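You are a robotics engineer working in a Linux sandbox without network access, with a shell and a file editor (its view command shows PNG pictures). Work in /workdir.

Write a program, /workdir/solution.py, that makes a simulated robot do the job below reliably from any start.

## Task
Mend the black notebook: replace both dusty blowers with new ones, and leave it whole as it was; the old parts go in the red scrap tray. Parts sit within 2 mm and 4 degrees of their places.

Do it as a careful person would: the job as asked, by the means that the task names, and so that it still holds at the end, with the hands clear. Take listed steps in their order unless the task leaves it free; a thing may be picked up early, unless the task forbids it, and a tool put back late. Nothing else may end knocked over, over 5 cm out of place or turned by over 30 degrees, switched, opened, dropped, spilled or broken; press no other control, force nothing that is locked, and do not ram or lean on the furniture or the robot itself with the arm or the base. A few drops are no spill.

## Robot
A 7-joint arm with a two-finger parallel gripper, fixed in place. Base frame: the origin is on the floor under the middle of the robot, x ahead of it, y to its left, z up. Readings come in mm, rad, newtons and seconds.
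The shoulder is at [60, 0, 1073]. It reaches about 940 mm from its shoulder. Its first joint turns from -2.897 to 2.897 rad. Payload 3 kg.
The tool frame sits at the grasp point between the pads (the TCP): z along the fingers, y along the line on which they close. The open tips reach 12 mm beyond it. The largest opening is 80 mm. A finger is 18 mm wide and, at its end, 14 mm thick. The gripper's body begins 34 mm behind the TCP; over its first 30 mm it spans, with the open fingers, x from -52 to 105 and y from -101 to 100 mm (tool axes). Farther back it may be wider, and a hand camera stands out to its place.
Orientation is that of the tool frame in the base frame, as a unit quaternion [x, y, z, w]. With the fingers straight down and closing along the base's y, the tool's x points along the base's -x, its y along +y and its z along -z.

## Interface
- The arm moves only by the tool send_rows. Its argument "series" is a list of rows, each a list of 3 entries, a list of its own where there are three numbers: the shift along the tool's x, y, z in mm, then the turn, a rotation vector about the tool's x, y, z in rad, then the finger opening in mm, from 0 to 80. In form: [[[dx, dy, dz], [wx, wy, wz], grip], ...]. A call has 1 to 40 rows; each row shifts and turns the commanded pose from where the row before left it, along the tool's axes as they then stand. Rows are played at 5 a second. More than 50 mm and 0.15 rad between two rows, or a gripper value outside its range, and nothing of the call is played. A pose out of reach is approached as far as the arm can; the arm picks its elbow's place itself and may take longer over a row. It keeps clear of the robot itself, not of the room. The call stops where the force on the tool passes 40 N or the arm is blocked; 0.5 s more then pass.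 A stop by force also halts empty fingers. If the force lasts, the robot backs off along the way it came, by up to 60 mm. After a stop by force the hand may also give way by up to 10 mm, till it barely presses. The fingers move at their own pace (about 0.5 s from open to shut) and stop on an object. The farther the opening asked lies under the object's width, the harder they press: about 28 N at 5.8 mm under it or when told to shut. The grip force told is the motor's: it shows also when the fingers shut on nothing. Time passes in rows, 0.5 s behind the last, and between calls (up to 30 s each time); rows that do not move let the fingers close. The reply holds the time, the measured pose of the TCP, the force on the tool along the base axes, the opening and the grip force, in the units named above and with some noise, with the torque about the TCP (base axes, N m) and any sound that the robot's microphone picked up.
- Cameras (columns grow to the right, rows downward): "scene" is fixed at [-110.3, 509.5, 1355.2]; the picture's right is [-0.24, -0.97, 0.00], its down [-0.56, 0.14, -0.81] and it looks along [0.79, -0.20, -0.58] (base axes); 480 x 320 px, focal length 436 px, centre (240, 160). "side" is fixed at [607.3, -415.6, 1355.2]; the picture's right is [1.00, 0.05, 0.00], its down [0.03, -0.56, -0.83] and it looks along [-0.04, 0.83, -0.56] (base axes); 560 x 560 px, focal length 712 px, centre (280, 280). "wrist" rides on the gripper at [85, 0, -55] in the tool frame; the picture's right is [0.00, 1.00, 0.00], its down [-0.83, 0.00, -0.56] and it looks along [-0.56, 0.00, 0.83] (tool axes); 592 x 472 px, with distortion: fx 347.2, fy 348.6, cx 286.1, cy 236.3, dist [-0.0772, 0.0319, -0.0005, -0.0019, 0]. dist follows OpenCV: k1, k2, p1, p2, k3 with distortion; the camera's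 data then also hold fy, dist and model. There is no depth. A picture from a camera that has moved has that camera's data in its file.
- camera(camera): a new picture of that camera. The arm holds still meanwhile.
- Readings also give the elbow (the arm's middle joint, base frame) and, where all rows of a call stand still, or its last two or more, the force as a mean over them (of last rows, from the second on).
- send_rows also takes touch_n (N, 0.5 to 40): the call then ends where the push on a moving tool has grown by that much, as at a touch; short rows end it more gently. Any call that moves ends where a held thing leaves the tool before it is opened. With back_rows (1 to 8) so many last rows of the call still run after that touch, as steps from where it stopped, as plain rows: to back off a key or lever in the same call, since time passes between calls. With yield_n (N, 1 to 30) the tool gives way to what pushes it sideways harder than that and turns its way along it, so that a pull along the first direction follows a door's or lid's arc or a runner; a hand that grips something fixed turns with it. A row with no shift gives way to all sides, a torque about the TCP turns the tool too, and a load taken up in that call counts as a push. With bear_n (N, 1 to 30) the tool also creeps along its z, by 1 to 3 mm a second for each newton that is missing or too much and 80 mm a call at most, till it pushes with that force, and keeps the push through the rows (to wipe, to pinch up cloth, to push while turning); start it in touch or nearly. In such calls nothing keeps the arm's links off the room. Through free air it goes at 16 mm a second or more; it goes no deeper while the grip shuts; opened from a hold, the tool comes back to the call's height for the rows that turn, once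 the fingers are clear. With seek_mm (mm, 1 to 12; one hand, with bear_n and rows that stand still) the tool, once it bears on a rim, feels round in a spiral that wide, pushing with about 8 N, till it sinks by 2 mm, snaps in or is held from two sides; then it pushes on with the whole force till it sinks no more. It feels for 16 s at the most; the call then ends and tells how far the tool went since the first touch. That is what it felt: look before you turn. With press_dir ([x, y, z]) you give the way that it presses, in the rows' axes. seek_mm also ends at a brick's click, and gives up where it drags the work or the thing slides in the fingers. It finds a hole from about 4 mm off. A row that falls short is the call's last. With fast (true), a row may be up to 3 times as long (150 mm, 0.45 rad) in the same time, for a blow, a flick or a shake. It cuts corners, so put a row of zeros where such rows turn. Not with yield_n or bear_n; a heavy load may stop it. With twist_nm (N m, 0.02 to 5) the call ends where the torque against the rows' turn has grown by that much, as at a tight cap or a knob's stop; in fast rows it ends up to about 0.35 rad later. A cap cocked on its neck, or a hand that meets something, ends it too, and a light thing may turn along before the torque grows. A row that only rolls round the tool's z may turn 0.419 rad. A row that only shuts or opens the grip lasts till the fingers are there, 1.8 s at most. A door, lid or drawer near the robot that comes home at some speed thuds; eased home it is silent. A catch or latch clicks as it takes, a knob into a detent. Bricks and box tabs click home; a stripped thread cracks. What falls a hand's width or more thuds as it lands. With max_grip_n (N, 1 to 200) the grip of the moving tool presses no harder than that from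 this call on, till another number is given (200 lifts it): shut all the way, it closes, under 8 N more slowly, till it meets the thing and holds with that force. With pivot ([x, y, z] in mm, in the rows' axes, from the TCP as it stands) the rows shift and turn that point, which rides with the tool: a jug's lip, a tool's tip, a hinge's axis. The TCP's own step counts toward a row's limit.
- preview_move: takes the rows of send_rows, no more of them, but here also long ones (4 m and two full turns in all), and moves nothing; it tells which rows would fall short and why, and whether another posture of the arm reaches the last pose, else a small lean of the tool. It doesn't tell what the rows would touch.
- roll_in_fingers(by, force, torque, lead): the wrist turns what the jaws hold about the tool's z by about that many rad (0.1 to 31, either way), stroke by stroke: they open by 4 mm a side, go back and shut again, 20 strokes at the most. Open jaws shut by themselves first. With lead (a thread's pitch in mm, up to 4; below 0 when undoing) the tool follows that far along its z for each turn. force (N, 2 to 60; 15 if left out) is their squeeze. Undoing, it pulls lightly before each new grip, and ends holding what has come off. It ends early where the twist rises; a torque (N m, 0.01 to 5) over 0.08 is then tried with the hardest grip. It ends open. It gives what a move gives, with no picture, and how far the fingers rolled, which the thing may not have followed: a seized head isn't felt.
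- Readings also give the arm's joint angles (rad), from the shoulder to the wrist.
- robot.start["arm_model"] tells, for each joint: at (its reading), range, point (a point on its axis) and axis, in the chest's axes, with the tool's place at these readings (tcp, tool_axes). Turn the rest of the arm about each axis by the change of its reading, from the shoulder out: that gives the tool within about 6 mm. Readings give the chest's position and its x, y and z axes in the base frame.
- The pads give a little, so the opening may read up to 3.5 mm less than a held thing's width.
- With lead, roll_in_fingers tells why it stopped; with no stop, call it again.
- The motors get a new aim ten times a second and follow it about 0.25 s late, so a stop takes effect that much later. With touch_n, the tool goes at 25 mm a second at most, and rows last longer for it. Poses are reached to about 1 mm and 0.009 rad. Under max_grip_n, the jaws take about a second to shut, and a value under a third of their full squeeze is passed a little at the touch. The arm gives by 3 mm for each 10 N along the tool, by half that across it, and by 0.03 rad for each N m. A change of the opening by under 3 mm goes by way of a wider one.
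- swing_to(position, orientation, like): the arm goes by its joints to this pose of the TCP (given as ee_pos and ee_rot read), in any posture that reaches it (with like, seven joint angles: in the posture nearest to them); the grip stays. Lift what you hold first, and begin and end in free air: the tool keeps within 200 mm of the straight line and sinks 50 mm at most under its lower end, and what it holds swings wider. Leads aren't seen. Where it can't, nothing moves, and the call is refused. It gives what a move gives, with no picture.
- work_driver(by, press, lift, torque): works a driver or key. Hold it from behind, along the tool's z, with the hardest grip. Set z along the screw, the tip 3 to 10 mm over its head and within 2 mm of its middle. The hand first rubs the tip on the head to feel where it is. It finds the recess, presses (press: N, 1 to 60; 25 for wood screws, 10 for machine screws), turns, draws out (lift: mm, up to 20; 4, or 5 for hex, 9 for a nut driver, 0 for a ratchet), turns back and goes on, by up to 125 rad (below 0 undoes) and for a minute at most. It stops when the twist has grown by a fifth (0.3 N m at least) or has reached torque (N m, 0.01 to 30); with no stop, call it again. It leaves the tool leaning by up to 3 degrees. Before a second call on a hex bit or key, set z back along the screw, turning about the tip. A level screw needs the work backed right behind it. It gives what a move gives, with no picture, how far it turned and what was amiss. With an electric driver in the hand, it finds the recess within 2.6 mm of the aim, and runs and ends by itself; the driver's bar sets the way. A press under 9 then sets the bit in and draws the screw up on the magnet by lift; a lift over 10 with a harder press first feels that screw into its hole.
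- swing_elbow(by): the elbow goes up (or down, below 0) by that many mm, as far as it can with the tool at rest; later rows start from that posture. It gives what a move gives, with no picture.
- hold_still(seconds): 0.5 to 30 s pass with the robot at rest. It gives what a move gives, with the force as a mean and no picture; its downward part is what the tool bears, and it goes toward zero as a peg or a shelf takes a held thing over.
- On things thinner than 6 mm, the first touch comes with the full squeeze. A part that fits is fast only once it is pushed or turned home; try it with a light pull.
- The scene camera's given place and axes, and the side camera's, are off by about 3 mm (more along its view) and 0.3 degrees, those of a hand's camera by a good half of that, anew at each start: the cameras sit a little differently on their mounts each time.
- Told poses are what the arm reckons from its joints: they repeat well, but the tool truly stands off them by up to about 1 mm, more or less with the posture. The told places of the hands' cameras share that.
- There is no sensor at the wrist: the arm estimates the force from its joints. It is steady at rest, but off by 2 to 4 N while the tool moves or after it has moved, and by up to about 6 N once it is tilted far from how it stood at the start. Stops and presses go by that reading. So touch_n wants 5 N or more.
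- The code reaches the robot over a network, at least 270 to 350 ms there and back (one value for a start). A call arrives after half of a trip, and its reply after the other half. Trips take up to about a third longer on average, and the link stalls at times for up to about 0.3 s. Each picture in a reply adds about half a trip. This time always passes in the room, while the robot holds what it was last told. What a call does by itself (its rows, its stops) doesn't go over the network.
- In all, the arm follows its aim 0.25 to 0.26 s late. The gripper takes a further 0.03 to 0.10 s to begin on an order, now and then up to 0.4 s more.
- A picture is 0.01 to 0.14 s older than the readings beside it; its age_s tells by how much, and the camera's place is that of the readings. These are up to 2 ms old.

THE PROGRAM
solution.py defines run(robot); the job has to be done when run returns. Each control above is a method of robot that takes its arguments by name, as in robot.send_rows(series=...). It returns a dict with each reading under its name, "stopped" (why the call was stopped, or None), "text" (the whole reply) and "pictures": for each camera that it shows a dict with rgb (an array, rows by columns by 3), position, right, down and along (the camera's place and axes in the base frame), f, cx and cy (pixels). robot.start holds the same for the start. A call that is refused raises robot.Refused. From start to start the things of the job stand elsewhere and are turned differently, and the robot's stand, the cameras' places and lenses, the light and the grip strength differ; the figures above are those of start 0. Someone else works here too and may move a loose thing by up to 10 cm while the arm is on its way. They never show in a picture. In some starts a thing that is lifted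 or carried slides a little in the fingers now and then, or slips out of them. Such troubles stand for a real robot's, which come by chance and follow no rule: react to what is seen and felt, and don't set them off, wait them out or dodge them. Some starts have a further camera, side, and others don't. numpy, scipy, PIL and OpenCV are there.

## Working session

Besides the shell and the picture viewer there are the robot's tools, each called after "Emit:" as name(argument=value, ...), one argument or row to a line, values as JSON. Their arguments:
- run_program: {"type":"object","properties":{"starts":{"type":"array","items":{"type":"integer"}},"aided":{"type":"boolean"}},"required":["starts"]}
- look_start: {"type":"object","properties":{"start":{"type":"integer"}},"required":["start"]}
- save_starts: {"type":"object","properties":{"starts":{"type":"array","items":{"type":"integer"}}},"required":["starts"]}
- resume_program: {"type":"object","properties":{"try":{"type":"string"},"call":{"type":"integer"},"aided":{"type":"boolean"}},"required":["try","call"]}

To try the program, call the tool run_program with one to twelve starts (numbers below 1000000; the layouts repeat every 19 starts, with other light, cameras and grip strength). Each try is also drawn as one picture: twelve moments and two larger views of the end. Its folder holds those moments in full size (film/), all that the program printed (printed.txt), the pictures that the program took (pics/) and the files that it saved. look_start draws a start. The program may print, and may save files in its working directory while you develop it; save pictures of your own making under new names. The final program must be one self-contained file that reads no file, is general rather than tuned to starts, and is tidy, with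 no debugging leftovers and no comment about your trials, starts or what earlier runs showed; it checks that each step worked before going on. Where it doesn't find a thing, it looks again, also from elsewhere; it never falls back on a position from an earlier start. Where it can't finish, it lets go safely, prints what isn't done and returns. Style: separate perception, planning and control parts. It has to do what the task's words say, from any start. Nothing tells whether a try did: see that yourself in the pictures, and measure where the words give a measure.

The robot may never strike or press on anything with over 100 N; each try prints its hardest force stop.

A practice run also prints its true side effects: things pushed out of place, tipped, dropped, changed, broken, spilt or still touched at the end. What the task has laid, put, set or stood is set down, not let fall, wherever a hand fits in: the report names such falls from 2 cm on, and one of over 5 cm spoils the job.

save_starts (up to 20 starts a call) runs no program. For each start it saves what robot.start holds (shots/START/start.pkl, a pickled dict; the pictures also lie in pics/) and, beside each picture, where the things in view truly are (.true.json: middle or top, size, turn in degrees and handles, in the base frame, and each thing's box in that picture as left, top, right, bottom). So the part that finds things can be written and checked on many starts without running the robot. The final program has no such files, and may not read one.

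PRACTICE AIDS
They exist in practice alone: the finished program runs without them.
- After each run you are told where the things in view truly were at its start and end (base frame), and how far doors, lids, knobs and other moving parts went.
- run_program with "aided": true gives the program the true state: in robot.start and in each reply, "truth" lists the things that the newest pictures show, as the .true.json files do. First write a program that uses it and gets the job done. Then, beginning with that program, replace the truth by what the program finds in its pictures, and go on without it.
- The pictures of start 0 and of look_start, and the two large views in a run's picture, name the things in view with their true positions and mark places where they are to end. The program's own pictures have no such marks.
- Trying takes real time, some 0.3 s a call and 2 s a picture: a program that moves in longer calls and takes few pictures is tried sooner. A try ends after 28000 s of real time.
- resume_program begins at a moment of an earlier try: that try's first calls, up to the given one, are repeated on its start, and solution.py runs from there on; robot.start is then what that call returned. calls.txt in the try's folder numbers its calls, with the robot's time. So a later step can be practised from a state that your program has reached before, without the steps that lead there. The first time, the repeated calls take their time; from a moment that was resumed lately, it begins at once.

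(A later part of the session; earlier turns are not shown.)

```bash
cd /workdir; cat src/4_planning.py
```

```text
# ======================================================================
# Planning
# ======================================================================


def hand(frame, at, heading=0.0, lean=0.0):
    """A tool pose with the fingers down into a frame. The camera stands toward the heading;
    lean tips the hand about the line on which the fingers close, camera side up."""
    return frame @ level(*at, heading) @ pose(turn=(np.pi, 0, 0)) @ pose(turn=(0, lean, 0))


class Kinematics:
    """The arm's reach and the travel of its last joint."""

    ARM, WRIST, TOOL = 719.0, 88.0, 207.0
    TWIST_GAP = np.pi / 4

    def __init__(self, start):
        self.shoulder = np.array(start["chest position"]) + 60 * np.array(start["chest axes"][0])

    def radius(self, T):
        return np.linalg.norm(T[:2, 3] - self.shoulder[:2])

    def bearing(self, T):
        return np.arctan2(*(T[:2, 3] - self.shoulder[:2])[::-1])

    def spare_reach(self, tool):
        flange = tool[:3, 3] - self.TOOL * tool[:3, 2] - self.shoulder
        along = flange @ tool[:3, 2]
        across = np.linalg.norm(flange - along * tool[:3, 2])
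        return self.ARM - np.hypot(along, across - self.WRIST)

    def twist(self, tool):
        """How far the hand is turned, from 0 to 2 pi, past the gap in its last joint's travel."""
        return (yaw_of(tool) - self.bearing(tool) - self.TWIST_GAP) % (2 * np.pi)

    def can_reach(self, tool):
        return self.spare_reach(tool) > 12 and abs(self.twist(tool) - np.pi) < np.pi - 0.45

    def swing(self, start, end):
        """The turn about the vertical between two poses, the way round that the joint allows."""
        return self.twist(end) - self.twist(start) + wrap(self.bearing(end) - self.bearing(start))

    def path(self, start, end, step):
        """Poses along a straight line, at most a step and a small turn apart."""
        swing = self.swing(start, end)
        rest = turn_of(inverse(start) @ level(0, 0, 0, -swing) @ end)
        shift = end[:3, 3] - start[:3, 3]
        count = int(np.ceil(max(1e-6, np.linalg.norm(shift) / step,
                                (abs(swing) + np.linalg.norm(rest)) / 0.13)))
        poses = []
        for t in np.arange(1, count + 1) / count:
            poses.append(level(0, 0, 0, swing * t) @ start @ pose(turn=rest * t))
            poses[-1][:3, 3] = start[:3, 3] + shift * t
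        return poses


@dataclass
class Goal:
    """Where a part is to go: a pose in its holder's frame or, with none, in the base frame."""

    place: np.ndarray
    holder: Thing = None

    @property
    def pose(self):
        return self.place if self.holder is None else self.holder.pose @ self.place

    @property
    def is_seat(self):
        return self.holder is not None and self.holder.kind is CASE

    def is_met(self, thing):
        """Whether a part lies in its seat, or anywhere on the floor of the tray."""
        if self.is_seat:
            miss = offset(self.pose, thing.pose)
            return np.linalg.norm(miss[:3]) < 4 and np.linalg.norm(miss[3:]) < 0.09
        if self.holder is not None:
            x, y, z = offset(self.holder.pose, thing.pose)[:3]
            return abs(x) < 70 and abs(y) < 38 and z < TRAY_FLOOR + thing.kind.shape.depth + 4
        return distance(self.pose, thing.pose) < 30


@dataclass
class Plan:
    """The tool's pose in a part's frame, the part's goal, and by how much the hand would be
    short of room or reach."""

    grasp: np.ndarray
    goal: Goal
    lack: float
    cost: float


class Planner:
    """Chooses where to look from, how to grip, where to lay things aside and which way to go."""

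    LEANS = np.radians([0, -10, 10, -20, 20, -30, 30])
    BODY_POINTS = faces(HAND_BODY, 8.0, 1)

    def __init__(self, scene, kinematics):
        self.scene, self.kinematics = scene, kinematics

    def hand_points(self, opening):
        return np.vstack([self.BODY_POINTS, faces(finger_solids(opening), 3.5, 1)])

    def clearance(self, points, slack, but=None, ground=BOARD):
        """The height of points above all that is under them or less than slack beside them."""
        bench = self.scene.bench
        least = points[:, 2].min() - bench[2, 3] - ground
        for T, solids in [*self.scene.bodies(but), (bench, LEAFLET)]:
            back = inverse(T)
            enter, leave = crossing(apply(back, points), back[:3, 2],
                                    widened(solids, (slack, slack, 0)))
            least = min(least, -leave[leave > enter].max(initial=-np.inf))
        return least

    def lookouts(self, target, height):
        """Tool poses for a look at a place from a height: with the camera toward the bench's
        front, and then toward its sides."""
        bench, points = self.scene.bench, self.hand_points(80)
        poses = []
        for heading in yaw_of(bench) + np.array([-np.pi / 2, 0, np.pi]):
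            above = level(*target[:2, 3], bench[2, 3] + height, heading)
            outward = level(0, 0, 0, self.kinematics.bearing(target))[:3, 0]
            for shift in (0, -30, 30, -60, 60, -100, 100, -150):
                tool = level(*shift * outward) @ hand(above, (max(0, 0.45 * height - 50), 0, 0))
                if (self.kinematics.can_reach(tool) and self.kinematics.radius(tool) > 300
                        and self.clearance(apply(tool, points), 15) > 20):
                    poses.append(tool)
                    break
        return poses

    def search_round(self, thing):
        """Where to look for a thing, as lookout, middle and span of the search: where it was
        last seen, from ever more sides, and then round that place."""
        was, round_ = thing.pose, []
        for tool in self.lookouts(was, thing.kind.stand_off + 35)[:1]:
            round_.append((tool, was, 110))
        round_ += [(tool, was, 130) for tool in self.lookouts(was, 210)]
        for x, y in ((-130, 0), (130, 0), (0, -110), (-280, 0), (280, 0)):
            beside = level(*self.scene.bench[:3, :2] @ (x, y)) @ was
            round_ += [(tool, beside, 130) for tool in self.lookouts(beside, 170)[:1]]
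        return round_

    def calibration_round(self):
        stands = [((0, -20, 140), -np.pi / 2), ((80, -20, 100), -np.pi / 2),
                  ((-80, -20, 100), -np.pi / 2), ((-40, 0, 100), np.pi), ((40, 0, 100), 0)]
        poses = [hand(self.scene.bench, at, heading) for at, heading in stands]
        return [tool for tool in poses if self.kinematics.can_reach(tool)]

    def route(self, start, end, opening):
        """Stops for the empty hand: a straight line, raised where it comes close to something."""
        points = self.hand_points(opening)
        poses = [start, *self.kinematics.path(start, end, 40)]
        lifts = np.clip([25 - self.clearance(apply(T, points), 12) for T in poses], 0, 100)
        return [*map(raised, poses, maximum_filter1d(lifts, 3)), end]

    def carry(self, start, end, thing, held):
        """Stops that take a held part low over all that is on its way, to above its goal."""
        points = np.vstack([self.hand_points(thing.kind.width),
                            apply(held, thing.kind.shape.underside)])
        poses = [start, *self.kinematics.path(start, end, 15)]
        heights = [T[2, 3] + 6 - self.clearance(apply(T, points), 10, thing) for T in poses]
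        heights = np.minimum(maximum_filter1d(heights, 5), self.scene.bench[2, 3] + 70)
        return [raised(T, z - T[2, 3]) for T, z in zip(poses, heights)]

    def grasps(self, kind):
        by_choice, at_most = kind.tips
        for heading, lean in product(kind.headings, self.LEANS):
            depth = min(by_choice, at_most - 9 * abs(np.sin(lean)))
            yield hand(np.eye(4), (0, 0, -depth), heading, lean) @ level(0, 0, -TIP)

    def lack(self, thing, tool):
        """By how much the open hand at a part is short of reach, or of room beside the part."""
        points = apply(tool, self.hand_points(thing.kind.opening))
        in_reach = self.kinematics.can_reach(tool)
        return (max(0, -self.clearance(points, 1.0, thing, TABLE))
                + max(0, 3 - self.clearance(apply(tool, self.BODY_POINTS), 4.0, thing))
                + (0 if in_reach else 50 + max(0, -self.kinematics.spare_reach(tool))))

    def plans(self, thing, goals):
        """The ways to grip a part and take it to one of the goals, the best first."""
        here, plans = settled(thing.pose), []
        free = [goal for goal in goals if goal.is_seat or self.is_free(thing, goal.pose)] or goals
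        for grasp in self.grasps(thing.kind):
            start = here @ grasp
            lack = self.lack(thing, start)
            for goal in free:
                end = goal.pose @ grasp
                too_steep = 20 if goal.is_seat and tilt_of(end) > 0.2 else 0
                cost = (sum(tilt_of(T) + 0.05 * abs(self.kinematics.twist(T) - np.pi)
                            for T in (start, end))
                        + 0.15 * abs(self.kinematics.swing(start, end))
                        + 0.0005 * distance(start, end))
                plans.append(Plan(grasp, goal, lack + self.lack(thing, end) + too_steep, cost))
        return sorted(plans, key=lambda plan: plan.cost + 0.5 * plan.lack)

    def is_free(self, thing, T, slack=6):
        return self.clearance(apply(T, thing.kind.shape.underside), slack, thing, TABLE) > -2

    def tray_places(self, thing):
        top = TRAY_FLOOR + thing.kind.shape.depth
        return [Goal(level(x, 0, top, yaw), self.scene.tray)
                for x in (-42, 42) for yaw in thing.kind.headings]

    def parking(self, thing, spared=None):
        """The place on the bare table, near the notebook and well in reach, to lay a part down;
        not at the goal that is spared for the heat pipe."""
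        scene, shape = self.scene, thing.kind.shape
        cell, (half_x, half_y) = scene.MAP_CELL, scene.MAP_HALF
        y, x = np.mgrid[-half_y:half_y + 1:cell, -half_x:half_x + 1:cell]
        busy = scene.clutter.copy()
        if spared is not None:
            points = apply(inverse(scene.bench) @ spared.pose, PIPE.shape.underside)
            low, high = points.min(axis=0) - 20, points.max(axis=0) + 20
            busy[(x > low[0]) & (x < high[0]) & (y > low[1]) & (y < high[1])] = 1
        options = []
        for yaw in (0, -np.pi / 2):
            points = apply(level(0, 0, 0, yaw), shape.underside)[:, :2]
            middle, size = (points.min(axis=0) + points.max(axis=0)) / 2, np.ptp(points, axis=0)
            window = tuple(2 * int(side / cell / 2) + 1 for side in size + 24)
            cost = 3000 * cv2.blur(busy, window) + np.abs(x) + 2 * np.abs(y + 40)
            cost = np.where(np.abs(y + 30) <= 60, cost, np.inf)[::2, ::2].ravel()
            places = np.column_stack([x[::2, ::2].ravel(), y[::2, ::2].ravel()]) - middle
            options += [(cost[k], *places[k], yaw) for k in np.argsort(cost)[:600]]
        places = (scene.bench @ level(x, y, TABLE + shape.depth, yaw)
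                  for _, x, y, yaw in sorted(options))
        return next(([Goal(T)] for T in places if self.is_handy(T) and self.is_free(thing, T, 25)), [])

    def is_handy(self, T):
        return (self.kinematics.spare_reach(hand(T, (0, 0, 0))) > 30
                and self.kinematics.radius(T) > 320)
```

```bash
cd /workdir; cat src/5_control.py
```

```text
# ======================================================================
# Control: the arm
# ======================================================================


class Setback(Exception):
    """A step did not work; it may be tried again after a new look."""


class Arm:
    """Moves the tool to poses in the base frame, and takes the wrist camera's pictures."""

    STILL = [[0, 0, 0], [0, 0, 0]]

    def __init__(self, robot):
        self.robot = robot
        self.kinematics = Kinematics(robot.start)
        self.mount = np.eye(4)
        self.bias = np.zeros(3)
        self.opening = 80.0
        self.snapped = False
        self.read(robot.start)
        self.aim = self.pose

    def read(self, reply):
        turn = Rotation.from_quat(reply["ee_rot"]).as_rotvec()
        self.pose = pose(reply["ee_pos"] - self.bias, turn)
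        self.width = reply["grip_width"]
        self.listen(reply)

    def listen(self, reply):
        heard = " ".join(line for line in reply["text"].splitlines() if "heard" in line)
        if "snap" in heard or "pop" in heard:
            self.snapped = heard.rfind("snap") > heard.rfind("pop")

    def view(self):
        """A new picture. Its camera's place also tells best where the tool stands."""
        reply = self.robot.camera(camera="wrist")
        self.listen(reply)
        view = View(reply["pictures"]["wrist"], self.mount, self.width)
        self.bias += 0.3 * (self.pose[:3, 3] - view.tool[:3, 3])
        self.pose = view.tool
        self.aim = self.aim @ pose(*offset(self.aim, view.tool).reshape(2, 3) / 2)
        return view

    def shift_mount(self, along_tool):
        self.mount = inverse(CAMERA) @ level(0, 0, along_tool) @ CAMERA @ self.mount

    def send(self, steps, end, **options):
        """Plays steps that lead to a pose; True if a touch ended them."""
        try:
            reply = self.robot.send_rows(series=[[*step, self.opening] for step in steps], **options)
        except self.robot.Refused as refusal:
            raise Setback(f"the arm refused a move ({refusal})") from refusal
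        self.read(reply)
        stopped = reply["stopped"]
        short = end is not None and distance(self.pose, end) > 15
        self.aim = self.pose if stopped or short or end is None else end
        if stopped and "left the tool" in stopped:
            raise Setback("a part slipped out of the fingers")
        if stopped and not options:
            raise Setback(f"the arm was stopped ({stopped})")
        if short and not stopped:
            raise Setback("the arm fell short")
        return bool(stopped)

    def move(self, *stops, step=45.0, **options):
        """Goes through the stops in straight lines; True if a touch ended the move."""
        poses = [self.aim]
        for stop in stops:
            if np.linalg.norm(offset(poses[-1], stop) * [1, 1, 1, 100, 100, 100]) > 0.05:
                poses += self.kinematics.path(poses[-1], stop, step)
        for first in range(0, len(poses) - 1, 40):
            run = poses[first:first + 41]
            steps = [offset(a, b).reshape(2, 3).tolist() for a, b in zip(run, run[1:])]
            if self.send(steps, run[-1], **options):
                return True
        return False

    def set_fingers(self, opening, squeeze=200):
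        self.opening = float(opening)
        self.send([self.STILL] * 3, self.aim, max_grip_n=squeeze)

    def press(self, depth):
        """Aims below where the tool rests, which makes it push, and eases off again."""
        self.move(raised(self.aim, -depth), step=1.0)
        self.move(raised(self.aim, self.pose[2, 3] - self.aim[2, 3]), step=2.0)

    def feel_round(self):
        self.send([self.STILL] * 3, None, bear_n=12, seek_mm=3)


# ======================================================================
# Control: looking at things and moving them
# ======================================================================


class Handler:
    """Finds parts and takes them to their goals. What does not work raises a Setback."""

    def __init__(self, arm, scene, planner):
        self.arm, self.scene, self.planner = arm, scene, planner
        self.load = None
        self.held = None

    def travel(self, end, opening=80.0):
        stops = self.planner.route(self.arm.aim, end, max(opening, self.arm.opening))
        self.arm.move(stops[0])
        self.arm.opening = float(opening)
        self.arm.move(*stops[1:])

    def look(self, tool, opening=80.0):
        self.travel(tool, opening)
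        return self.arm.view()

    def find(self, thing):
        """Looks for a thing where it was, then from higher up and from elsewhere."""
        for tool, around, span in self.planner.search_round(thing):
            view = self.look(tool)
            if not thing.lost and self.scene.follow(view, thing):
                return view
            if self.scene.find(view, thing, around, span):
                return view
        thing.lost = True
        raise Setback(f"the {thing.name} was not found")

    def confirm(self, view, thing):
        """Measures a thing again, which has to be about where it was."""
        was = thing.pose
        if not (self.scene.follow(view, thing) or self.scene.follow(view, thing, 5.0)):
            thing.lost = True
        if thing.lost or distance(was, thing.pose) > 12:
            raise Setback(f"the {thing.name} was not where it had been")

    def watch(self, holder=None):
        """Measures how the load sits in the fingers, and where its holder stands."""
        self.check_grip()
        view = self.arm.view()
        self.load.pose = view.tool @ self.held
        self.confirm(view, self.load)
        self.held = inverse(view.tool) @ self.load.pose
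        if holder is not None and self.load is not self.scene.cover:
            self.confirm(view, holder)

    def check_grip(self):
        if abs(self.arm.width - self.load.kind.width + 0.5) > 4:
            raise Setback(f"the fingers do not hold the {self.load.name}")

    def reach_for(self, thing, grasp):
        """Brings the open fingers to just above their place at a part, looking on the way."""
        kind = thing.kind
        self.confirm(self.look(raised(settled(thing.pose) @ grasp, kind.stand_off), kind.opening),
                     thing)
        if self.arm.move(raised(settled(thing.pose) @ grasp, 24), step=10, touch_n=12):
            raise Setback(f"something is in the way to the {thing.name}")
        self.confirm(self.arm.view(), thing)
        return settled(thing.pose) @ grasp

    def pick(self, thing, grasp):
        arm, tool = self.arm, self.reach_for(thing, grasp)
        thing.missed_grips += 1
        if arm.move(raised(tool, 16), tool, step=5, touch_n=7):
            if arm.pose[2, 3] - tool[2, 3] > 3.5:
                raise Setback(f"the fingers met something at the {thing.name}")
            arm.move(raised(arm.aim, 0.8))
        arm.set_fingers(0)
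        self.load, self.held, thing.holder = thing, inverse(arm.pose) @ thing.pose, None
        self.check_grip()
        arm.move(raised(arm.aim, 8), step=2)
        self.watch()
        thing.missed_grips = 0

    def tool_for(self, goal, above=0.0):
        return raised(goal.pose @ inverse(self.held), above)

    def put(self, goal):
        """Carries the load to its goal, sets it down or presses it home, and lets it go."""
        thing = self.load
        self.arm.move(*self.planner.carry(self.arm.aim, self.tool_for(goal), thing, self.held),
                      step=18)
        self.watch(goal.holder)
        if goal.is_seat:
            self.seat(goal)
        else:
            end = self.tool_for(goal)
            self.arm.move(raised(end, self.arm.aim[2, 3] - end[2, 3]))
            self.lower(end[2, 3])
        self.release(thing.kind.stand_off)
        if goal.is_seat and not self.arm.snapped:
            raise Setback(f"the {thing.name} came loose again")
        self.confirm(self.arm.view(), thing)
        if not goal.is_met(thing):
            raise Setback(f"the {thing.name} does not lie where it should")
        thing.holder = goal.holder

    def lower(self, height):
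        """Goes down till the load rests. A touch above the expected height is tried again."""
        for force in (6, 10):
            aim = self.arm.aim
            self.arm.move(raised(aim, height - 12 - aim[2, 3]), step=3, touch_n=force)
            if self.arm.pose[2, 3] < height + 3:
                break

    def seat(self, goal):
        """Presses the load into its seat till it snaps, feeling round for it if need be."""
        arm = self.arm
        arm.snapped = False
        for _ in range(3):
            arm.move(self.tool_for(goal, max(8, arm.aim[2, 3] - self.tool_for(goal)[2, 3])))
            arm.move(self.tool_for(goal, 8), step=4, touch_n=8)
            self.watch(goal.holder)
            arm.move(self.tool_for(goal, 7), self.tool_for(goal, -6), step=2, touch_n=7)
            if not arm.snapped and arm.pose[2, 3] > self.tool_for(goal)[2, 3] + 2:
                arm.feel_round()
            for depth in (3.5, 7):
                if not arm.snapped:
                    arm.press(depth)
            if arm.snapped:
                return
            arm.move(raised(arm.aim, 8), step=2)
            self.watch(goal.holder)
        raise Setback(f"the {self.load.name} did not snap into its seat")

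    def release(self, rise):
        """Eases the squeeze before it opens, so that the part does not jump."""
        thing, self.load = self.load, None
        thing.pose = self.arm.pose @ self.held
        self.arm.set_fingers(0, squeeze=10)
        self.arm.set_fingers(0, squeeze=3)
        self.arm.set_fingers(thing.kind.opening)
        self.arm.move(raised(self.arm.aim, 20), step=7)
        self.arm.move(raised(self.arm.aim, rise - 20))

    def let_go(self):
        """Sets down what the fingers still hold, right where it is, and lifts the hand clear."""
        thing, arm = self.load, self.arm
        if thing is None:
            return
        thing.lost = True
        with suppress(Setback):
            arm.set_fingers(0)
            if arm.width > 2:
                underside = apply(arm.pose @ self.held, thing.kind.shape.underside)
                self.lower(arm.pose[2, 3] - self.planner.clearance(underside, 0, thing, TABLE))
        if arm.width > 2:
            self.release(40)
        else:
            self.load, thing.pose = None, arm.pose @ self.held
            arm.move(raised(arm.aim, 40), step=10)

    def bring(self, thing, goals, stages=()):
        """Takes a part to one of the goals. Where no grip suits both ends, the part is first
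        set down at a stage, to be gripped anew."""
        for lost in (goals[0].holder, thing):
            if lost is not None and lost.lost:
                self.find(lost)
        plans = self.planner.plans(thing, goals)
        if plans[0].lack > 0.5:
            handy = [stage for stage in stages if self.planner.is_handy(stage.pose)
                     and self.planner.is_free(thing, stage.pose)]
            detours = self.planner.plans(thing, handy or self.planner.parking(thing))
            if detours and detours[0].lack < plans[0].lack - 0.5:
                self.carry_out(thing, detours)
                plans = self.planner.plans(thing, goals)
        self.carry_out(thing, plans)

    def carry_out(self, thing, plans):
        plan = plans[min(thing.missed_grips // 2, len(plans) - 1)]
        self.pick(thing, plan.grasp)
        self.put(plan.goal)


# ======================================================================
# Control: the job
# ======================================================================


class Job:
    """The steps of the repair. Each can be begun again after a setback."""

    TRIES = 10

    def __init__(self, robot):
        self.robot = robot
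        self.arm, self.scene = Arm(robot), Scene()
        self.planner = Planner(self.scene, self.arm.kinematics)
        self.handler = Handler(self.arm, self.scene, self.planner)
        self.stands = []
        self.cover_seat = None

    def steps(self):
        return [("find the notebook", self.find_notebook),
                ("find the tray and the new blowers", self.survey),
                ("take the cover off", self.lay_cover_aside),
                ("look into the notebook", self.look_inside),
                ("take the heat pipe out", self.lay_pipe_aside),
                ("scrap the first dusty blower", partial(self.scrap, 0)),
                ("scrap the second dusty blower", partial(self.scrap, 1)),
                ("fit the first new blower", partial(self.fit_blower, 0)),
                ("fit the second new blower", partial(self.fit_blower, 1)),
                ("put the heat pipe back", self.fit_pipe),
                ("put the cover back", self.fit_cover),
                ("check the scrap tray", self.check_tray)]

    def insist(self, step):
        for tries_left in reversed(range(self.TRIES)):
            try:
                return step()
            except Setback:
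                with suppress(Setback):
                    self.handler.let_go()
                if not tries_left:
                    raise

    def find_notebook(self):
        """Looks at the likely places in the fixed cameras' pictures, then all round the robot."""
        kinematics = self.arm.kinematics
        plane = level(*kinematics.shoulder[:2], 755)
        places = [place for name, picture in self.robot.start["pictures"].items() if name != "wrist"
                  for place in dark_on_blue(View(picture), plane, 900)[:1]]
        places += [plane @ level(0, 0, 0, way) @ level(550, 0, 0) for way in np.arange(-3, 4) * 0.5]
        self.arm.move(raised(self.arm.aim, max(0, 1050 - self.arm.aim[2, 3])))
        for place in places:
            radius = np.clip(kinematics.radius(place) - 70, 330, 700)
            self.arm.move(hand(plane @ level(0, 0, 0, kinematics.bearing(place)), (radius, 0, 295), np.pi))
            T = search(self.arm.view(), COVER, place, np.arange(725, 801, 15), 170)
            if T is not None:
                faces_robot = apply(inverse(T), kinematics.shoulder)[1] > 0
                self.scene.set_bench(flat(T) @ level(0, 0, 0, np.pi * faces_robot))
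                return self.calibrate()
        raise Setback("the notebook was not found")

    def calibrate(self):
        """Finds how the wrist camera sits from views of the cover and a touch of its plate."""
        arm, scene, cover = self.arm, self.scene, self.scene.cover
        views, poses, T = [], [], cover.pose
        for tool in self.planner.calibration_round():
            views.append(self.handler.look(tool))
            T = fit(views[-1], COVER.shape, flat(T), (4, 4, 4, 0.006, 0.006, 0.012))
            if likeness(views[-1], COVER, T) < LIKE_ENOUGH:
                raise Setback("the cover was not where it had been")
            poses.append(T)
        mount, place, misfit = solve_mount(views, poses)
        if misfit > 2.5:
            raise Setback("the views of the cover do not agree")
        arm.mount = mount
        scene.set_bench(place)
        tool = self.handler.reach_for(cover, hand(np.eye(4), (0, 0, TIP)))
        self.handler.lower(tool[2, 3] + 2)
        self.handler.confirm(arm.view(), cover)
        gap = apply(inverse(cover.pose) @ arm.pose, (0, 0, TIP))
        arm.move(raised(arm.aim, 20), step=7)
        if np.linalg.norm(gap[:2]) > 4 or abs(gap[2]) > 9:
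            raise Setback("the fingers did not touch the cover's plate")
        arm.shift_mount(-gap[2])
        scene.set_bench(raised(place, gap[2]))

    def survey(self):
        """Maps the table on both sides of the notebook, and finds the tray and the new blowers."""
        scene = self.scene
        wanted = [scene.tray, *scene.new]
        for count, (x, y) in enumerate([(-380, -45), (300, -45), (300, 40), (420, -45), (200, -45)]):
            if count > 1 and all(thing.pose is not None for thing in wanted):
                break
            place = scene.bench @ level(x, y, 0)
            for tool in self.planner.lookouts(place, 230)[:1]:
                view = self.handler.look(tool)
                scene.map_clutter(view)
                for thing in wanted:
                    if thing.pose is None:
                        scene.find(view, thing, place, 170)
        for thing in wanted:
            if thing.pose is None:
                raise Setback(f"a {thing.name} was not found")
        scene.new.sort(key=lambda blower: self.arm.kinematics.radius(blower.pose))
        self.stands = [Goal(flat(blower.pose)) for blower in scene.new]

    def lay_aside(self, thing, spared=None):
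        if thing.lost:
            self.handler.find(thing)
        goals = self.planner.parking(thing, spared)
        if not goals:
            raise Setback(f"there is no room for the {thing.name}")
        self.handler.bring(thing, goals)

    def lay_cover_aside(self):
        self.lay_aside(self.scene.cover, *self.planner.parking(self.scene.pipe))

    def lay_pipe_aside(self):
        self.lay_aside(self.scene.pipe)

    def look_inside(self):
        scene = self.scene
        scene.case.lost = True
        self.handler.find(scene.case)
        half_turned = abs(offset(scene.bench, scene.case.pose)[5]) > np.pi / 2
        self.cover_seat = Goal(level(0, 0, 0, np.pi * half_turned), scene.case)
        for thing, seat in zip([scene.pipe, *scene.old], [PIPE_SEAT, *BLOWER_SEATS]):
            thing.pose, thing.holder = scene.case.pose @ seat, scene.case

    def scrap(self, index):
        blower = self.scene.old[index]
        self.handler.bring(blower, self.planner.tray_places(blower))

    def fit_blower(self, index):
        seat = Goal(BLOWER_SEATS[index], self.scene.case)
        self.handler.bring(self.scene.new[index], [seat], self.stands)

    def fit_pipe(self):
        self.handler.bring(self.scene.pipe, [Goal(PIPE_SEAT, self.scene.case)])

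    def fit_cover(self):
        """The held cover hides the notebook, which is therefore measured just before."""
        scene, handler = self.scene, self.handler
        if scene.cover.lost:
            handler.find(scene.cover)
        if distance(scene.cover.pose, scene.case.pose) < 200:
            self.lay_aside(scene.cover)
        handler.find(scene.case)
        handler.confirm(handler.look(hand(self.cover_seat.pose, (30, 0, 90))), scene.case)
        handler.bring(scene.cover, [self.cover_seat])

    def check_tray(self):
        scene = self.scene
        view = self.handler.find(scene.tray)
        for index, blower in enumerate(scene.old):
            if not scene.follow(view, blower, 4.0):
                self.handler.find(blower)
            if not self.planner.tray_places(blower)[0].is_met(blower):
                self.scrap(index)

    def withdraw(self):
        with suppress(Setback):
            self.handler.let_go()
        with suppress(Setback):
            if self.scene.bench is not None:
                rise = self.scene.bench[2, 3] + 200 - self.arm.aim[2, 3]
                self.arm.move(raised(self.arm.aim, max(0, rise)))


def run(robot):
    job = Job(robot)
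    steps = job.steps()
    try:
        while steps:
            job.insist(steps[0][1])
            steps.pop(0)
    except Setback as setback:
        print(f"Stopped: {setback}. Not done: {'; '.join(name for name, _ in steps)}.")
    job.withdraw()
```

```bash
cd /workdir; cat dev/spy.py dev/lab2.py dev/show.sh dev/x1.py dev/pf2.py; ls runs; df -h /workdir | tail -1
```

```text
# ---- development only: logging ----
import pickle as _pk, time as _tm, traceback as _tb
_LOG=open('log.txt','w'); _REC=[]; _S={'call':0,'job':None,'truth':None,'clock':0,'set':[]}
np.set_printoptions(suppress=True,linewidth=200,precision=1)
_MM=np.array([1,1,1,1e3,1e3,1e3])
def _log(*a): print('%3d'%_S['call'],*a,file=_LOG,flush=True)
def _b(T):
    j=_S['job']; B=j.scene.bench if j and j.scene.bench is not None else np.eye(4)
    return offset(B,T)*_MM
def _bt(T):
    j=_S['job']; B=j.scene.bench if j and j.scene.bench is not None else np.eye(4)
    D=inverse(B)@T; return np.r_[D[:3,3],np.degrees(yaw_of(D)),np.degrees(tilt_of(D))]
class _Robot:
    def __init__(s,r): s.r=r; s.start=r.start; s.Refused=r.Refused
    def camera(s,**k):
        _S['call']+=1; rep=s.r.camera(**k); _S['truth']=rep.get('truth'); _S['pic']=_S['call']; return rep
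    def send_rows(s,series,**k):
        _S['call']+=1; rep=s.r.send_rows(series=series,**k); _S['clock']=rep['clock']
        T=pose(rep['ee_pos'],Rotation.from_quat(rep['ee_rot']).as_rotvec())
        extra=[l for l in rep['text'].splitlines() if 'heard' in l]
        if 'seek_mm' in k: extra=[rep['text'].replace('\n',' | ')]
        _log(' mv',len(series),k or '',_bt(T),'w',rep['grip_width'],'F',np.array(rep['contact_force']),*extra,(rep['stopped'] or '').replace('the force on the tool changed by as much as was asked; the commanded pose is now the measured one','touch')[:90])
        return rep
def _wrap(cls,name):
    def deco(f):
        old=getattr(cls,name); setattr(cls,name,lambda *a,**k:f(old,*a,**k))
    return deco
_lik=likeness
def likeness(*a):
    _S['lik']=_lik(*a); return _S['lik']
def _rec(what,sc,view,thing,was,scr,ok,**k):
    _REC.append(dict(what=what,pic=_S['pic'],name=thing.name,idx=sc.things.index(thing),was=was,now=thing.pose,ok=ok,screens=scr,mount=_S['job'].arm.mount,width=_S['job'].arm.width,lik=_S.get('lik'),bench=sc.bench,truth=_S['truth'],**k))
@_wrap(Scene,'follow')
def _(old,sc,view,thing,play=2.0):
    was=thing.pose; scr=sc.bodies(thing); ok=old(sc,view,thing,play); _rec('follow',sc,view,thing,was,scr,ok,play=play)
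    d=''
    if ok and thing.kind.width==54: d='dust %.2f'%dust(lambda own:view.colour(apply(thing.pose,own),scr))
    _log('SEE' if ok else 'NOT',thing.name,'%.2f'%_S['lik'],_bt(thing.pose),'d',offset(was,thing.pose)*_MM,d); return ok
@_wrap(Scene,'find')
def _(old,sc,view,thing,around,span):
    was=thing.pose; scr=sc.bodies(thing); t=_tm.process_time(); ok=old(sc,view,thing,around,span)
    if ok: likeness(view,thing.kind,thing.pose,scr)
    _rec('find',sc,view,thing,was,scr,ok,around=around,span=span)
    _log('FOUND' if ok else 'NOTFOUND',thing.name,*(('%.2f'%_S['lik'],_bt(thing.pose)) if ok else ()),'%.1fs'%(_tm.process_time()-t)); return ok
@_wrap(Planner,'plans')
def _(old,p,thing,goals):
    r=old(p,thing,goals)
    if r: _log('PLAN',thing.name,'lack %.1f cost %.2f'%(r[0].lack,r[0].cost),'from',_bt(thing.pose@r[0].grasp),'to',_bt(r[0].goal.pose@r[0].grasp))
    return r
@_wrap(Arm,'shift_mount')
def _(old,a,d):
    old(a,d); _log('MOUNT dz %.2f'%d,offset(np.eye(4),a.mount)*_MM,'bias',a.bias)
_sm=solve_mount
def solve_mount(v,p):
    r=_sm(v,p); _log('CALIB misfit %.2f'%r[2],offset(np.eye(4),r[0])*_MM); return r
def _sinit(s,m):
    Exception.__init__(s,m); _log('SETBACK',m); _S['set'].append('%d %s'%(_S['call'],m[:60]))
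Setback.__init__=_sinit
@_wrap(Job,'insist')
def _(old,j,step):
    _S['job']=j; _log('STEP',getattr(step,'func',step).__name__,'t=%.0f'%_S['clock']); return old(j,step)
_run=run
def run(robot):
    try: _run(_Robot(robot))
    except Exception: print(_tb.format_exc()[-900:])
    _pk.dump(_REC,open('rec.pkl','wb'))
    print('setbacks',_S['set'])
import os,sys,glob,pickle,time,re
os.environ.setdefault('OMP_NUM_THREADS','1'); os.environ.setdefault('OPENBLAS_NUM_THREADS','1')
D=os.path.dirname(os.path.abspath(__file__))
for _f in sorted(glob.glob(D+'/../src/[1-9]_*.py')): exec(compile(open(_f).read(),_f,'exec'))
np.set_printoptions(suppress=True,linewidth=200,precision=2)
MM=np.array([1,1,1,1e3,1e3,1e3])
def load(f,mount,opening=None):
    f=glob.glob(f)[0]; r=pickle.load(open(f,'rb'))
    if opening is None:
        opening=r.get('width',80); m=re.search(r'/(\d\d)_[a-zA-Z_]+.pkl',f)
        if m:
            for l in open(os.path.dirname(f)+'/printed.txt'):
                if l.startswith('L %d '%int(m.group(1))): opening=float(l.split(']')[1].split()[0])
    v=View(r['pictures']['wrist'],mount,opening); v.rep=r; v.name=f; return v
def G(n,tag): return 'runs/008_start%d/%s*.pkl'%(n,tag)
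def mounts(): return pickle.load(open(D+'/mounts.pkl','rb'))
def overlay(v,items,s=1.5,gamma=.6,scr=(),text=''):
    im=(255*(np.clip(v.rgb,0,255)/255)**gamma).astype(np.uint8)[:,:,::-1]
    im=cv2.resize(im,None,fx=s,fy=s,interpolation=cv2.INTER_CUBIC)
    for kind,T in items:
        if T is None: continue
        *pts,J=edge_points(v,kind.shape,T,scr)
        if len(J)==0: continue
        w,c=edges_near(v,*pts,2.0,2); q=(c*np.exp(-.5*w**2)).max(1)
        for p,g in zip(pts[1],q): cv2.circle(im,tuple(np.round(((p+.5)*s-.5)*16).astype(int)),14,(0,255,0) if g>.35 else (0,0,255),-1,cv2.LINE_AA,4)
    cv2.putText(im,text,(5,20),0,.6,(0,255,255),2)
    return im
def tile(ims,cols,out='/tmp/a.png'):
    h=max(i.shape[0] for i in ims); w=max(i.shape[1] for i in ims)
    ims=[np.pad(i,((0,h-i.shape[0]),(0,w-i.shape[1]),(0,0))) for i in ims]
    while len(ims)%cols: ims.append(np.zeros_like(ims[0]))
    cv2.imwrite(out,np.vstack([np.hstack(ims[r:r+cols]) for r in range(0,len(ims),cols)]))
def tpose(rep,name,dz,near=None,dy=0):
    c=[t for t in rep['truth'] if t['name']==name]
    if not c: return None
    t=min(c,key=lambda t:0 if near is None else np.linalg.norm(np.array(t['centre'])[:2]-near[:2]))
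    return level(*t['centre'],np.radians(t['yaw']))@level(0,dy,dz)
def truecover(i):
    import json
    for f in glob.glob('shots/%d/pics/*.true.json'%i):
        d=json.load(open(f)); d=d if isinstance(d,list) else d.get('things',d.get('truth'))
        for t in d:
            if t['name']=='bottom cover': return level(*t['centre'][:2],762,np.radians(t['yaw']))
import json
class Run:
    def __init__(s,name):
        s.d='runs/'+name; s.R=pickle.load(open(s.d+'/rec.pkl','rb'))
        calls=[int(l.split()[0]) for l in open(s.d+'/calls.txt') if 'camera' in l]
        pics=sorted(glob.glob(s.d+'/pics/*_wrist.png'))[1:]
        s.pic=dict(zip(calls,pics)); assert len(calls)==len(pics),(len(calls),len(pics))
    def picture(s,n):
        f=s.pic[n]; p=json.load(open(f[:-4]+'.json')); p['rgb']=cv2.imread(f)[:,:,::-1].copy(); return p
    def view(s,r): return View(s.picture(r['pic']),r['mount'],r['width'])
    def at(s,n,name=''): return [r for r in s.R if r['pic']==n and name in r['name']]
KINDS={'notebook':CASE,'cover':COVER,'heat pipe':PIPE,'scrap tray':TRAY,'dusty blower':OLD_BLOWER,'new blower':NEW_BLOWER}
def bt(r,T):
    D=inverse(r['bench'])@T; return np.r_[D[:3,3],np.degrees(yaw_of(D)),np.degrees(tilt_of(D))].round(1)
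def show(run,n,name,s=1.3,T=None):
    r=run.at(n,name)[-1]; return overlay(run.view(r),[(KINDS[r['name']],r['now'] if T is None else T)],s=s,scr=r['screens'],text='%s %d %s %.2f'%(run.d[5:],n,r['name'],r['lik']))
#!/bin/sh
# usage: show.sh RUN from to  : compact log
awk -v a=${2:-0} -v b=${3:-9999} '$1>=a && $1<=b' /workdir/runs/$1/log.txt | sed -e 's/  */ /g; s/\[ /[/g; s/ \]/]/g; s/stopped in row [0-9]*: /STOP /; s/the push on the tool.*asked/touch/' | cut -c1-${4:-170}

def run(robot):
    def shot():
        r=robot.camera(camera='wrist')
        print([(t['name'],t['centre']) for t in r.get('truth',[]) if t['name'] in('heat pipe','black notebook')])
    def go(g,n=3,**k):
        r=robot.send_rows(series=[[[0,0,0],[0,0,0],g]]*n,**k); print(g,k,r['ee_pos'],r['contact_force'],r['moment'],r['grip_width'],r['gripper_force'],r['stopped'],[l for l in r['text'].splitlines() if 'heard' in l])
    go(0,5); go(0,5,max_grip_n=10); go(0,5,max_grip_n=3); shot(); go(45,3,max_grip_n=200); shot()
from lab2 import *
def paramfit(views,poses,screens,make,p0,solids,iters=6,reach=2.5,fixposes=False,base=None):
    """fits parameters of extra edges make(p)->Shape, poses refitted jointly with base edges"""
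    p=np.array(p0,float); poses=list(poses)
    for it in range(iters):
        A=np.zeros((len(p),len(p))); b=np.zeros(len(p)); n=0; ss=0
        sh=make(p)
        for v,T,scr in zip(views,poses,screens):
            pts=apply(T,sh.points); tc=inverse(v.camera)@T
            facing=np.cross(sh.tangents,inverse(tc)[:3,3]-sh.points)[:,2]
            idx=np.flatnonzero((facing*sh.sides>=0)&v.sees(pts,[(T,sh.solids),*scr]))
            if len(idx)==0: continue
            sg,px,nm,J=edge_points(v,sh,T,scr)
            w,c=edges_near(v,sg,px,nm,reach if it<3 else 1.5,1); w=w[:,0]; c=c[:,0]*np.exp(-.5*(w/(2 if it<3 else 1))**2)
            Jp=np.zeros((len(idx),len(p)))
            for k in range(len(p)):
                q=p.copy(); q[k]+=.01; s2=make(q)
                if len(s2.points)!=len(sh.points): q[k]-=.02; s2=make(q)
                Jp[:,k]=((v.project(apply(T,s2.points[idx]))[0]-px)*nm).sum(1)/(q[k]-p[k])
            A+=Jp.T@(Jp*c[:,None]); b+=Jp.T@(c*w); n+=c.sum(); ss+=(c*w*w).sum()
        p+=np.linalg.solve(A+np.eye(len(p))*.5,b)
    print('n %.0f rms %.2f'%(n,(ss/n)**.5),p.round(2),'sd',np.sqrt(np.diag(np.linalg.inv(A+np.eye(len(p))*.01))).round(2))
    return p
002_start4
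003_start4
004_start4
005_start4
006_start4
007_start4
008_start0
008_start10
008_start2
008_start3
008_start5
008_start8
009_start5
010_start5
011_start0
012_start0
013_start0
014_start1
014_start10
014_start15
014_start16
014_start2
014_start8
/dev/vda        252G  2.4G   79G   3% /
```

```bash
cd /workdir; cat runs/014_start1/printed.txt | cut -c1-900; dev/show.sh 014_start1 95 190 150
```

```text
setbacks ['72 the scrap tray was not where it had been', '171 the new blower came loose again', '191 the new blower came loose again', '211 the new blower came loose again', '231 the new blower came loose again', '281 the heat pipe came loose again']
 95 mv 12 {'touch_n': 6} [248.2 -73.3 -6.8 -89.9 0.1] w 52.6 F [-0.5 -2.3 2.9] STOP the force on the tool changed by as much as was asked; the command
 96 mv 3 {'max_grip_n': 10} [248.2 -73.3 -6.8 -90.4 0.2] w 53.0 F [-0.4 -3.5 2.3] 
 97 mv 3 {'max_grip_n': 3} [249.2 -74.5 -6.5 -90.4 0.2] w 53.4 F [-0.3 -3.1 1.6] 
 98 mv 3 {'max_grip_n': 200} [249.1 -74.4 -6.5 -90.4 0.2] w 64.4 F [-0.7 -2.6 0.8] 
 99 mv 3 [248.8 -74. 13.3 -90.5 0.1] w 64.4 F [-1.8 -3.1 1.6] 
100 mv 1 [248.3 -73.4 58.1 -90.5 0.1] w 64.4 F [-1.2 -2.1 2.4] 
101 SEE dusty blower 0.88 [247.7 -74.7 -12. -0.3 0.3] d [0. -1. 0.2 -2.1 -4.5 -7.] dust 1.00
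101 STEP scrap t=212
101 PLAN dusty blower lack 0.0 cost 0.27 from [98.1 41.6 -0.4 -0. 0.] to [332.1 -74.4 -7.5 0. 0.]
102 mv 13 [99. 42.2 64. 0. 0.3] w 64.4 F [0.1 -1.9 1.4] 
103 SEE dusty blower 0.88 [97.9 42.1 -5.8 0.2 0.8] d [-0.2 0.4 0. -10.2 10.7 3.8] dust 1.46
104 mv 5 {'touch_n': 12} [99.1 42. 22.9 -0.2 0.4] w 64.4 F [-1. -2.3 1.4] 
105 SEE dusty blower 0.87 [98.1 42.1 -5.9 0.2 0.7] d [0.1 0. -0. 2. -2.7 0.7] dust 1.10
106 mv 6 {'touch_n': 7} [97.9 42.7 -1.1 0.4 0.3] w 64.4 F [-0.6 -2.1 2.5] 
107 mv 3 {'max_grip_n': 200} [98.1 42.5 -1. 0.4 0.3] w 53.0 F [-0.7 -2. 2.6] 
108 mv 4 [98.6 42.5 7.2 0.4 0.2] w 53.0 F [0.6 -2. 1.7] heard: pop 
109 SEE dusty blower 0.87 [98.4 42. 2.2 0.2 0.4] d [-0.1 -0. 0. 3.3 -2.6 -0.1] dust 1.22
110 mv 19 [332.2 -73.1 13.3 0. 0.3] w 53.0 F [-1. -1.4 1.9] 
111 SEE dusty blower 0.87 [332.6 -73.7 8.8 -0.2 0.1] d [0. -0. 0. 1.6 -0.7 -1.5] dust 0.84
111 SEE scrap tray 0.78 [290.3 -74.9 -3.3 0. 0.] d [0.2 -0.4 0.6 0. 0. 0.4] 
112 mv 1 [332.6 -74.7 13.6 0.4 0.3] w 53.0 F [-0.3 -1.1 2.5] 
113 mv 12 {'touch_n': 6} [333. -74.3 -7. 0.4 0.3] w 53.0 F [-0.3 -1. 4.6] STOP the force on the tool changed by as much as was asked; the commanded po
114 mv 3 {'max_grip_n': 10} [333.1 -74.4 -7. 0.4 0.3] w 53.4 F [-0.1 -1.4 4.] 
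115 mv 3 {'max_grip_n': 3} [333.1 -74.4 -7. 0.4 0.4] w 53.8 F [-0.2 -1.6 4.] 
116 mv 3 {'max_grip_n': 200} [333.1 -74.4 -7. 0.4 0.3] w 64.7 F [0. -1.4 4.1] 
117 mv 3 [332.6 -73.9 13.4 0.4 0.3] w 64.7 F [-1.7 0.2 2.1] 
118 mv 1 [332.7 -74.7 58.2 0.4 0.3] w 64.7 F [-0.9 -1.4 1.5] 
119 SEE dusty blower 0.86 [332.9 -74.4 -11.8 0.3 0.8] d [-0.1 0.4 -0. -13.7 9.8 3.] dust 0.82
119 STEP fit_blower t=244
119 PLAN new blower lack 0.0 cost 0.28 from [239.6 60.4 -6.2 -0.4 0.8] to [-97.9 41.7 -0.4 -0. 0.]
120 mv 5 [240.5 60.5 57.9 -0.7 0.4] w 64.7 F [0. 0.6 -0.4] 
121 SEE new blower 0.91 [240.3 60.4 -11. 0. 0.6] d [0.6 -0.1 0.7 -9.7 19.7 8.4] dust 0.39
122 mv 5 {'touch_n': 12} [241. 60. 18.6 -0.1 0.1] w 64.7 F [-0.3 -0.6 1.3] 
123 SEE new blower 0.90 [240.2 60.2 -10.9 0.1 0.4] d [-0.1 -0.2 0. 2.1 -3.3 0.5] dust 0.31
124 mv 6 {'touch_n': 7} [240.6 60.4 -5.9 -0.1 0.1] w 64.7 F [-1. -0.9 3.2] 
125 mv 3 {'max_grip_n': 200} [240.8 60.4 -5.6 0.4 0.2] w 53.0 F [-1.6 -0.9 3.6] 
126 mv 4 [240.6 60.8 2.2 0.4 0.2] w 53.0 F [-0.8 0.1 3.2] 
127 SEE new blower 0.84 [240.2 60.3 -3.4 0.3 0.4] d [-0.1 -0. 0.3 10.7 -0.4 5.] dust 0.32
128 mv 25 [-96.9 42.3 7.7 0.3 0.6] w 53.0 F [-0.7 -1.9 0.9] 
129 SEE new blower 0.89 [-97.5 41.6 2.3 0.1 0.1] d [-0.1 -0. -0. 3.6 2.4 -1.8] dust 0.42
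129 SEE notebook 0.81 [0.5 -0.2 0.6 0.1 0.] d [0.4 0.1 0.1 0. 0. 1.5] 
130 mv 1 [-97. 42.2 7.6 0.3 0.6] w 53.0 F [-0.6 -2. 1.] 
131 mv 1 {'touch_n': 8} [-97. 42.2 7.6 0.3 0.6] w 53.0 F [-0.6 -2. 0.8] 
132 SEE new blower 0.89 [-97.5 41.6 2.1 0.2 0.1] d [-0. 0. -0. -0.1 0.3 0.4] dust 0.41
132 SEE notebook 0.81 [0.4 -0.1 0.6 0.1 0.] d [-0. 0.1 -0. 0. 0. -0.1] 
133 mv 8 {'touch_n': 7} [-97.6 42.3 -0.7 -0.2 0.7] w 53.0 F [-1.1 -0.5 2.9] heard: snap STOP the force on the tool changed by as much as was asked; th
134 mv 3 {'max_grip_n': 10} [-97.7 42.3 -0.7 -0.2 0.8] w 53.4 F [-0.9 -0.2 3.3] 
135 mv 3 {'max_grip_n': 3} [-97.7 42.3 -0.7 -0.2 0.7] w 53.8 F [-1.2 -0.9 3.4] 
136 mv 3 {'max_grip_n': 200} [-97.7 42.2 -0.7 -0.2 0.7] w 64.7 F [-1.2 -1.3 3.] 
137 mv 3 [-98. 42. 19.4 -0.2 0.7] w 64.7 F [0.4 -1.8 4.1] 
138 mv 1 [-97.1 41.6 64.3 -0.3 0.7] w 64.7 F [0. -0.6 2.9] 
139 SEE new blower 0.90 [-98.3 41.8 -6.4 -0.1 0.9] d [-0.1 -0. -0.3 -11. 6. 3.] dust 0.27
139 STEP fit_blower t=277
139 PLAN new blower lack 20.0 cost 1.30 from [333.6 58.7 -5. -0.3 31.1] to [92.4 41.9 -1. 0.1 30.]
140 mv 11 [334.6 59.8 60.7 -0.5 29.5] w 64.7 F [-2.8 -0.4 0.4] 
141 SEE new blower 0.89 [339.7 60.4 -11.2 0.1 0.6] d [-0. 1.8 -1.7 -0.8 26.6 9.7] dust 0.39
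142 mv 5 {'touch_n': 12} [333.9 60.8 17.8 0.2 30.] w 64.7 F [-1.1 -1.4 2.9] 
143 SEE new blower 0.92 [340.1 60.1 -11.2 0.1 0.7] d [0.4 -0.3 0.1 -3.4 -0.3 0.5] dust 0.30
144 mv 6 {'touch_n': 7} [335. 61.7 -6.3 0.2 30.] w 64.7 F [-0.6 -0.2 1.2] 
145 mv 3 {'max_grip_n': 200} [335.2 60.4 -6.6 0.2 30.] w 53.0 F [-0.2 -1.4 1.9] 
146 mv 4 [335.4 61.1 1.9 0.2 30.] w 53.0 F [-1.4 -2. 2.2] 
147 SEE new blower 0.90 [340.6 60.4 -2. -0.1 2.1] d [0.1 -0.2 0.6 45.8 -2.4 -3.5] dust 0.21
148 mv 19 [93.4 42.4 21. 1.6 30.5] w 53.0 F [-2. -2.5 2.8] 
149 SEE new blower 0.90 [98.8 42. 17. 0.2 0.9] d [0.1 0. 0.1 0.7 -13.5 2.5] dust 0.28
149 SEE notebook 0.66 [0.1 -0.4 0.4 0.1 0.] d [-0.4 -0.2 -0.1 0. 0. 1.6] 
150 mv 1 [93. 42.7 20.8 1.6 29.8] w 53.0 F [-2.1 -1.1 2.1] 
151 mv 4 {'touch_n': 8} [92.4 42.5 5.4 1.6 29.8] w 53.0 F [-0.6 -2.3 2.2] 
152 SEE new blower 0.86 [98. 41.9 1.7 0.2 0.2] d [0. -0. 0. 1.3 -0.2 -0.2] dust 0.25
152 SEE notebook 0.65 [-0.1 -0.3 0.3 0.1 0.] d [-0.2 0.1 -0.1 0. 0. -0.2] 
153 mv 8 {'touch_n': 7} [92.3 42.9 -1.5 1.6 29.8] w 53.0 F [-1.4 -3.1 3.1] STOP the force on the tool changed by as much as was asked; the commanded p
154 mv 4 [92.4 42.8 -1.9 1.4 29.7] w 53.0 F [-1.8 -4.8 10.4] heard: snap 
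155 mv 2 [92.5 42.5 -1.7 1.5 29.7] w 53.0 F [-1.7 -2.8 5.] heard: pop 
156 mv 7 [92.6 42.5 -2.3 1.3 29.7] w 53.0 F [-2.8 -6.9 16.5] 
157 mv 4 [92.6 42.6 -1.7 1.7 29.7] w 53.0 F [-2. -0.4 5.7] 
158 mv 4 [93.2 41.3 4.7 1.6 29.7] w 53.0 F [0.3 -2.3 2.7] 
159 SEE new blower 0.86 [98.5 41. 0.9 -0. 0.4] d [0. -0. -0.1 -0.7 8.5 -4.3] dust 0.26
159 SEE notebook 0.64 [-0.2 -0.1 0.5 0.1 0.] d [-0. 0.2 0.2 0. 0. -0.1] 
160 mv 1 [92.4 42.3 5.6 1.6 29.7] w 53.0 F [0.2 -3.2 2.8] 
161 SEE new blower 0.86 [98. 41.6 1.8 0.1 0.5] d [-0. 0. -0. -2.2 1.1 2.8] dust 0.26
161 SEE notebook 0.66 [-0.1 -0.3 0.5 0.2 0.] d [0.1 -0.3 -0. 0. 0. 0.4] 
162 mv 8 {'touch_n': 7} [92.3 42.5 -1.5 1.4 30.2] w 53.0 F [-1.3 -1.7 4.8] STOP the force on the tool changed by as much as was asked; the commanded p
163 mv 4 [92.4 42.5 -2.1 1.4 30.] w 53.0 F [-2.5 -3.9 9.3] 
164 mv 2 [92.3 42.6 -1.7 1.7 30.1] w 53.0 F [-1.1 -1.2 5.2] 
165 mv 7 [92.4 42.6 -2.3 1.2 30.] w 53.0 F [-2.7 -7. 16.9] 
166 mv 4 [92.5 42.6 -1.8 1.7 30.1] w 53.0 F [-2.5 -2.4 7.7] heard: snap 
167 mv 3 {'max_grip_n': 10} [92.4 42.5 -1.9 1.5 30.2] w 53.4 F [-2.4 -1.9 6.2] 
168 mv 3 {'max_grip_n': 3} [92.4 42.5 -2. 1.4 30.2] w 53.8 F [-1.4 -3.4 6.2] 
169 mv 3 {'max_grip_n': 200} [92.5 42.1 -1.6 1.7 30.2] w 64.7 F [-1.4 -4.3 6.9] heard: pop 
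170 mv 3 [92.7 42.1 17.3 1.9 30.2] w 64.7 F [-0.4 -2.9 2.] 
171 mv 1 [92.5 42.3 62.5 1.9 30.2] w 64.7 F [-1.6 -2.4 2.9] 
171 SETBACK the new blower came loose again
171 PLAN new blower lack 0.0 cost 0.12 from [97.9 42.1 -0.2 0.3 0.1] to [97.8 41.9 -0.4 0.2 0.]
172 mv 5 [98.7 42.6 64.7 0.3 0.3] w 64.7 F [-1.7 -1.8 3.] 
173 SEE new blower 0.89 [97.9 41.8 -6.2 0.6 0.8] d [-0.1 -0.3 -0.5 -9. 10.9 6.7] dust 0.45
174 mv 5 {'touch_n': 12} [98. 41.9 22.6 0.7 0.2] w 64.7 F [-2. -2.4 3.5] 
175 SEE new blower 0.87 [98.2 41.9 -6. 0.8 0.6] d [0.3 0.1 0.2 -0.7 -6.3 2.6] dust 0.26
176 mv 6 {'touch_n': 7} [98.2 42.1 -0.9 0.7 0.2] w 64.7 F [-0.1 -1.6 3.] 
177 mv 3 {'max_grip_n': 200} [98.2 42.4 -0.7 0.7 0.3] w 52.6 F [-0.4 -3.2 4.4] heard: snap 
178 mv 4 [98.5 41.8 7. 0.7 0.3] w 52.6 F [-0.1 -2. 2.8] heard: pop 
179 SEE new blower 0.89 [98.1 41.4 1.7 0.4 0.3] d [-0.2 0.1 -0.1 5.2 -2.4 -6.1] dust 0.45
180 mv 2 [97.5 42.8 7.8 0.7 0.4] w 52.6 F [0.3 -1.4 2.4] 
181 SEE new blower 0.89 [97.3 42.3 2.4 0.4 0.3] d [0. -0. 0. 1. 0.3 -0.1] dust 0.45
181 SEE notebook 0.79 [0.9 -0.2 0.8 0.1 0.] d [1. 0.1 0.3 0. 0. -0.2] 
182 mv 1 [99.9 42.9 8. 0.3 0.4] w 52.6 F [0.7 -2.3 2.6] 
183 mv 1 {'touch_n': 8} [99.9 42.7 7.5 0.3 0.1] w 52.6 F [1.2 -2.4 2.1] 
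184 SEE new blower 0.89 [99.5 42.2 2.3 0.1 0.] d [-0. 0. -0. -0.9 -0.6 0.4] dust 0.45
184 SEE notebook 0.76 [3. -0.2 0.8 0.1 0.] d [2.1 -0. -0. 0. 0. 0.2] 
185 mv 8 {'touch_n': 7} [101.6 43. 3.3 0.4 0.6] w 52.6 F [-1.5 -1. 3.9] STOP the force on the tool changed by as much as was asked; the commanded pos
186 mv 3 {'bear_n': 12, 'seek_mm': 3} [96.1 43.9 0.1 3.1 0.6] w 52.6 F [1.5 -1.2 3.5] clock: 366.6 | ee_pos: [324.4, 638.6, 761.7] | ee_rot: [1.0, 0.0
187 mv 3 {'max_grip_n': 10} [96.1 43.9 0.1 3.1 0.6] w 53.0 F [1.7 -1. 2.8] 
188 mv 3 {'max_grip_n': 3} [96.1 43.9 0.1 3.1 0.6] w 53.4 F [1.8 -1.3 2.6] 
189 mv 3 {'max_grip_n': 200} [96.1 43.9 0.1 3.1 0.6] w 64.7 F [1.9 -1.2 2.4] heard: pop 
190 mv 3 [96.2 44. 20.3 3.1 0.6] w 64.7 F [0.2 -1.4 3.5] 
```

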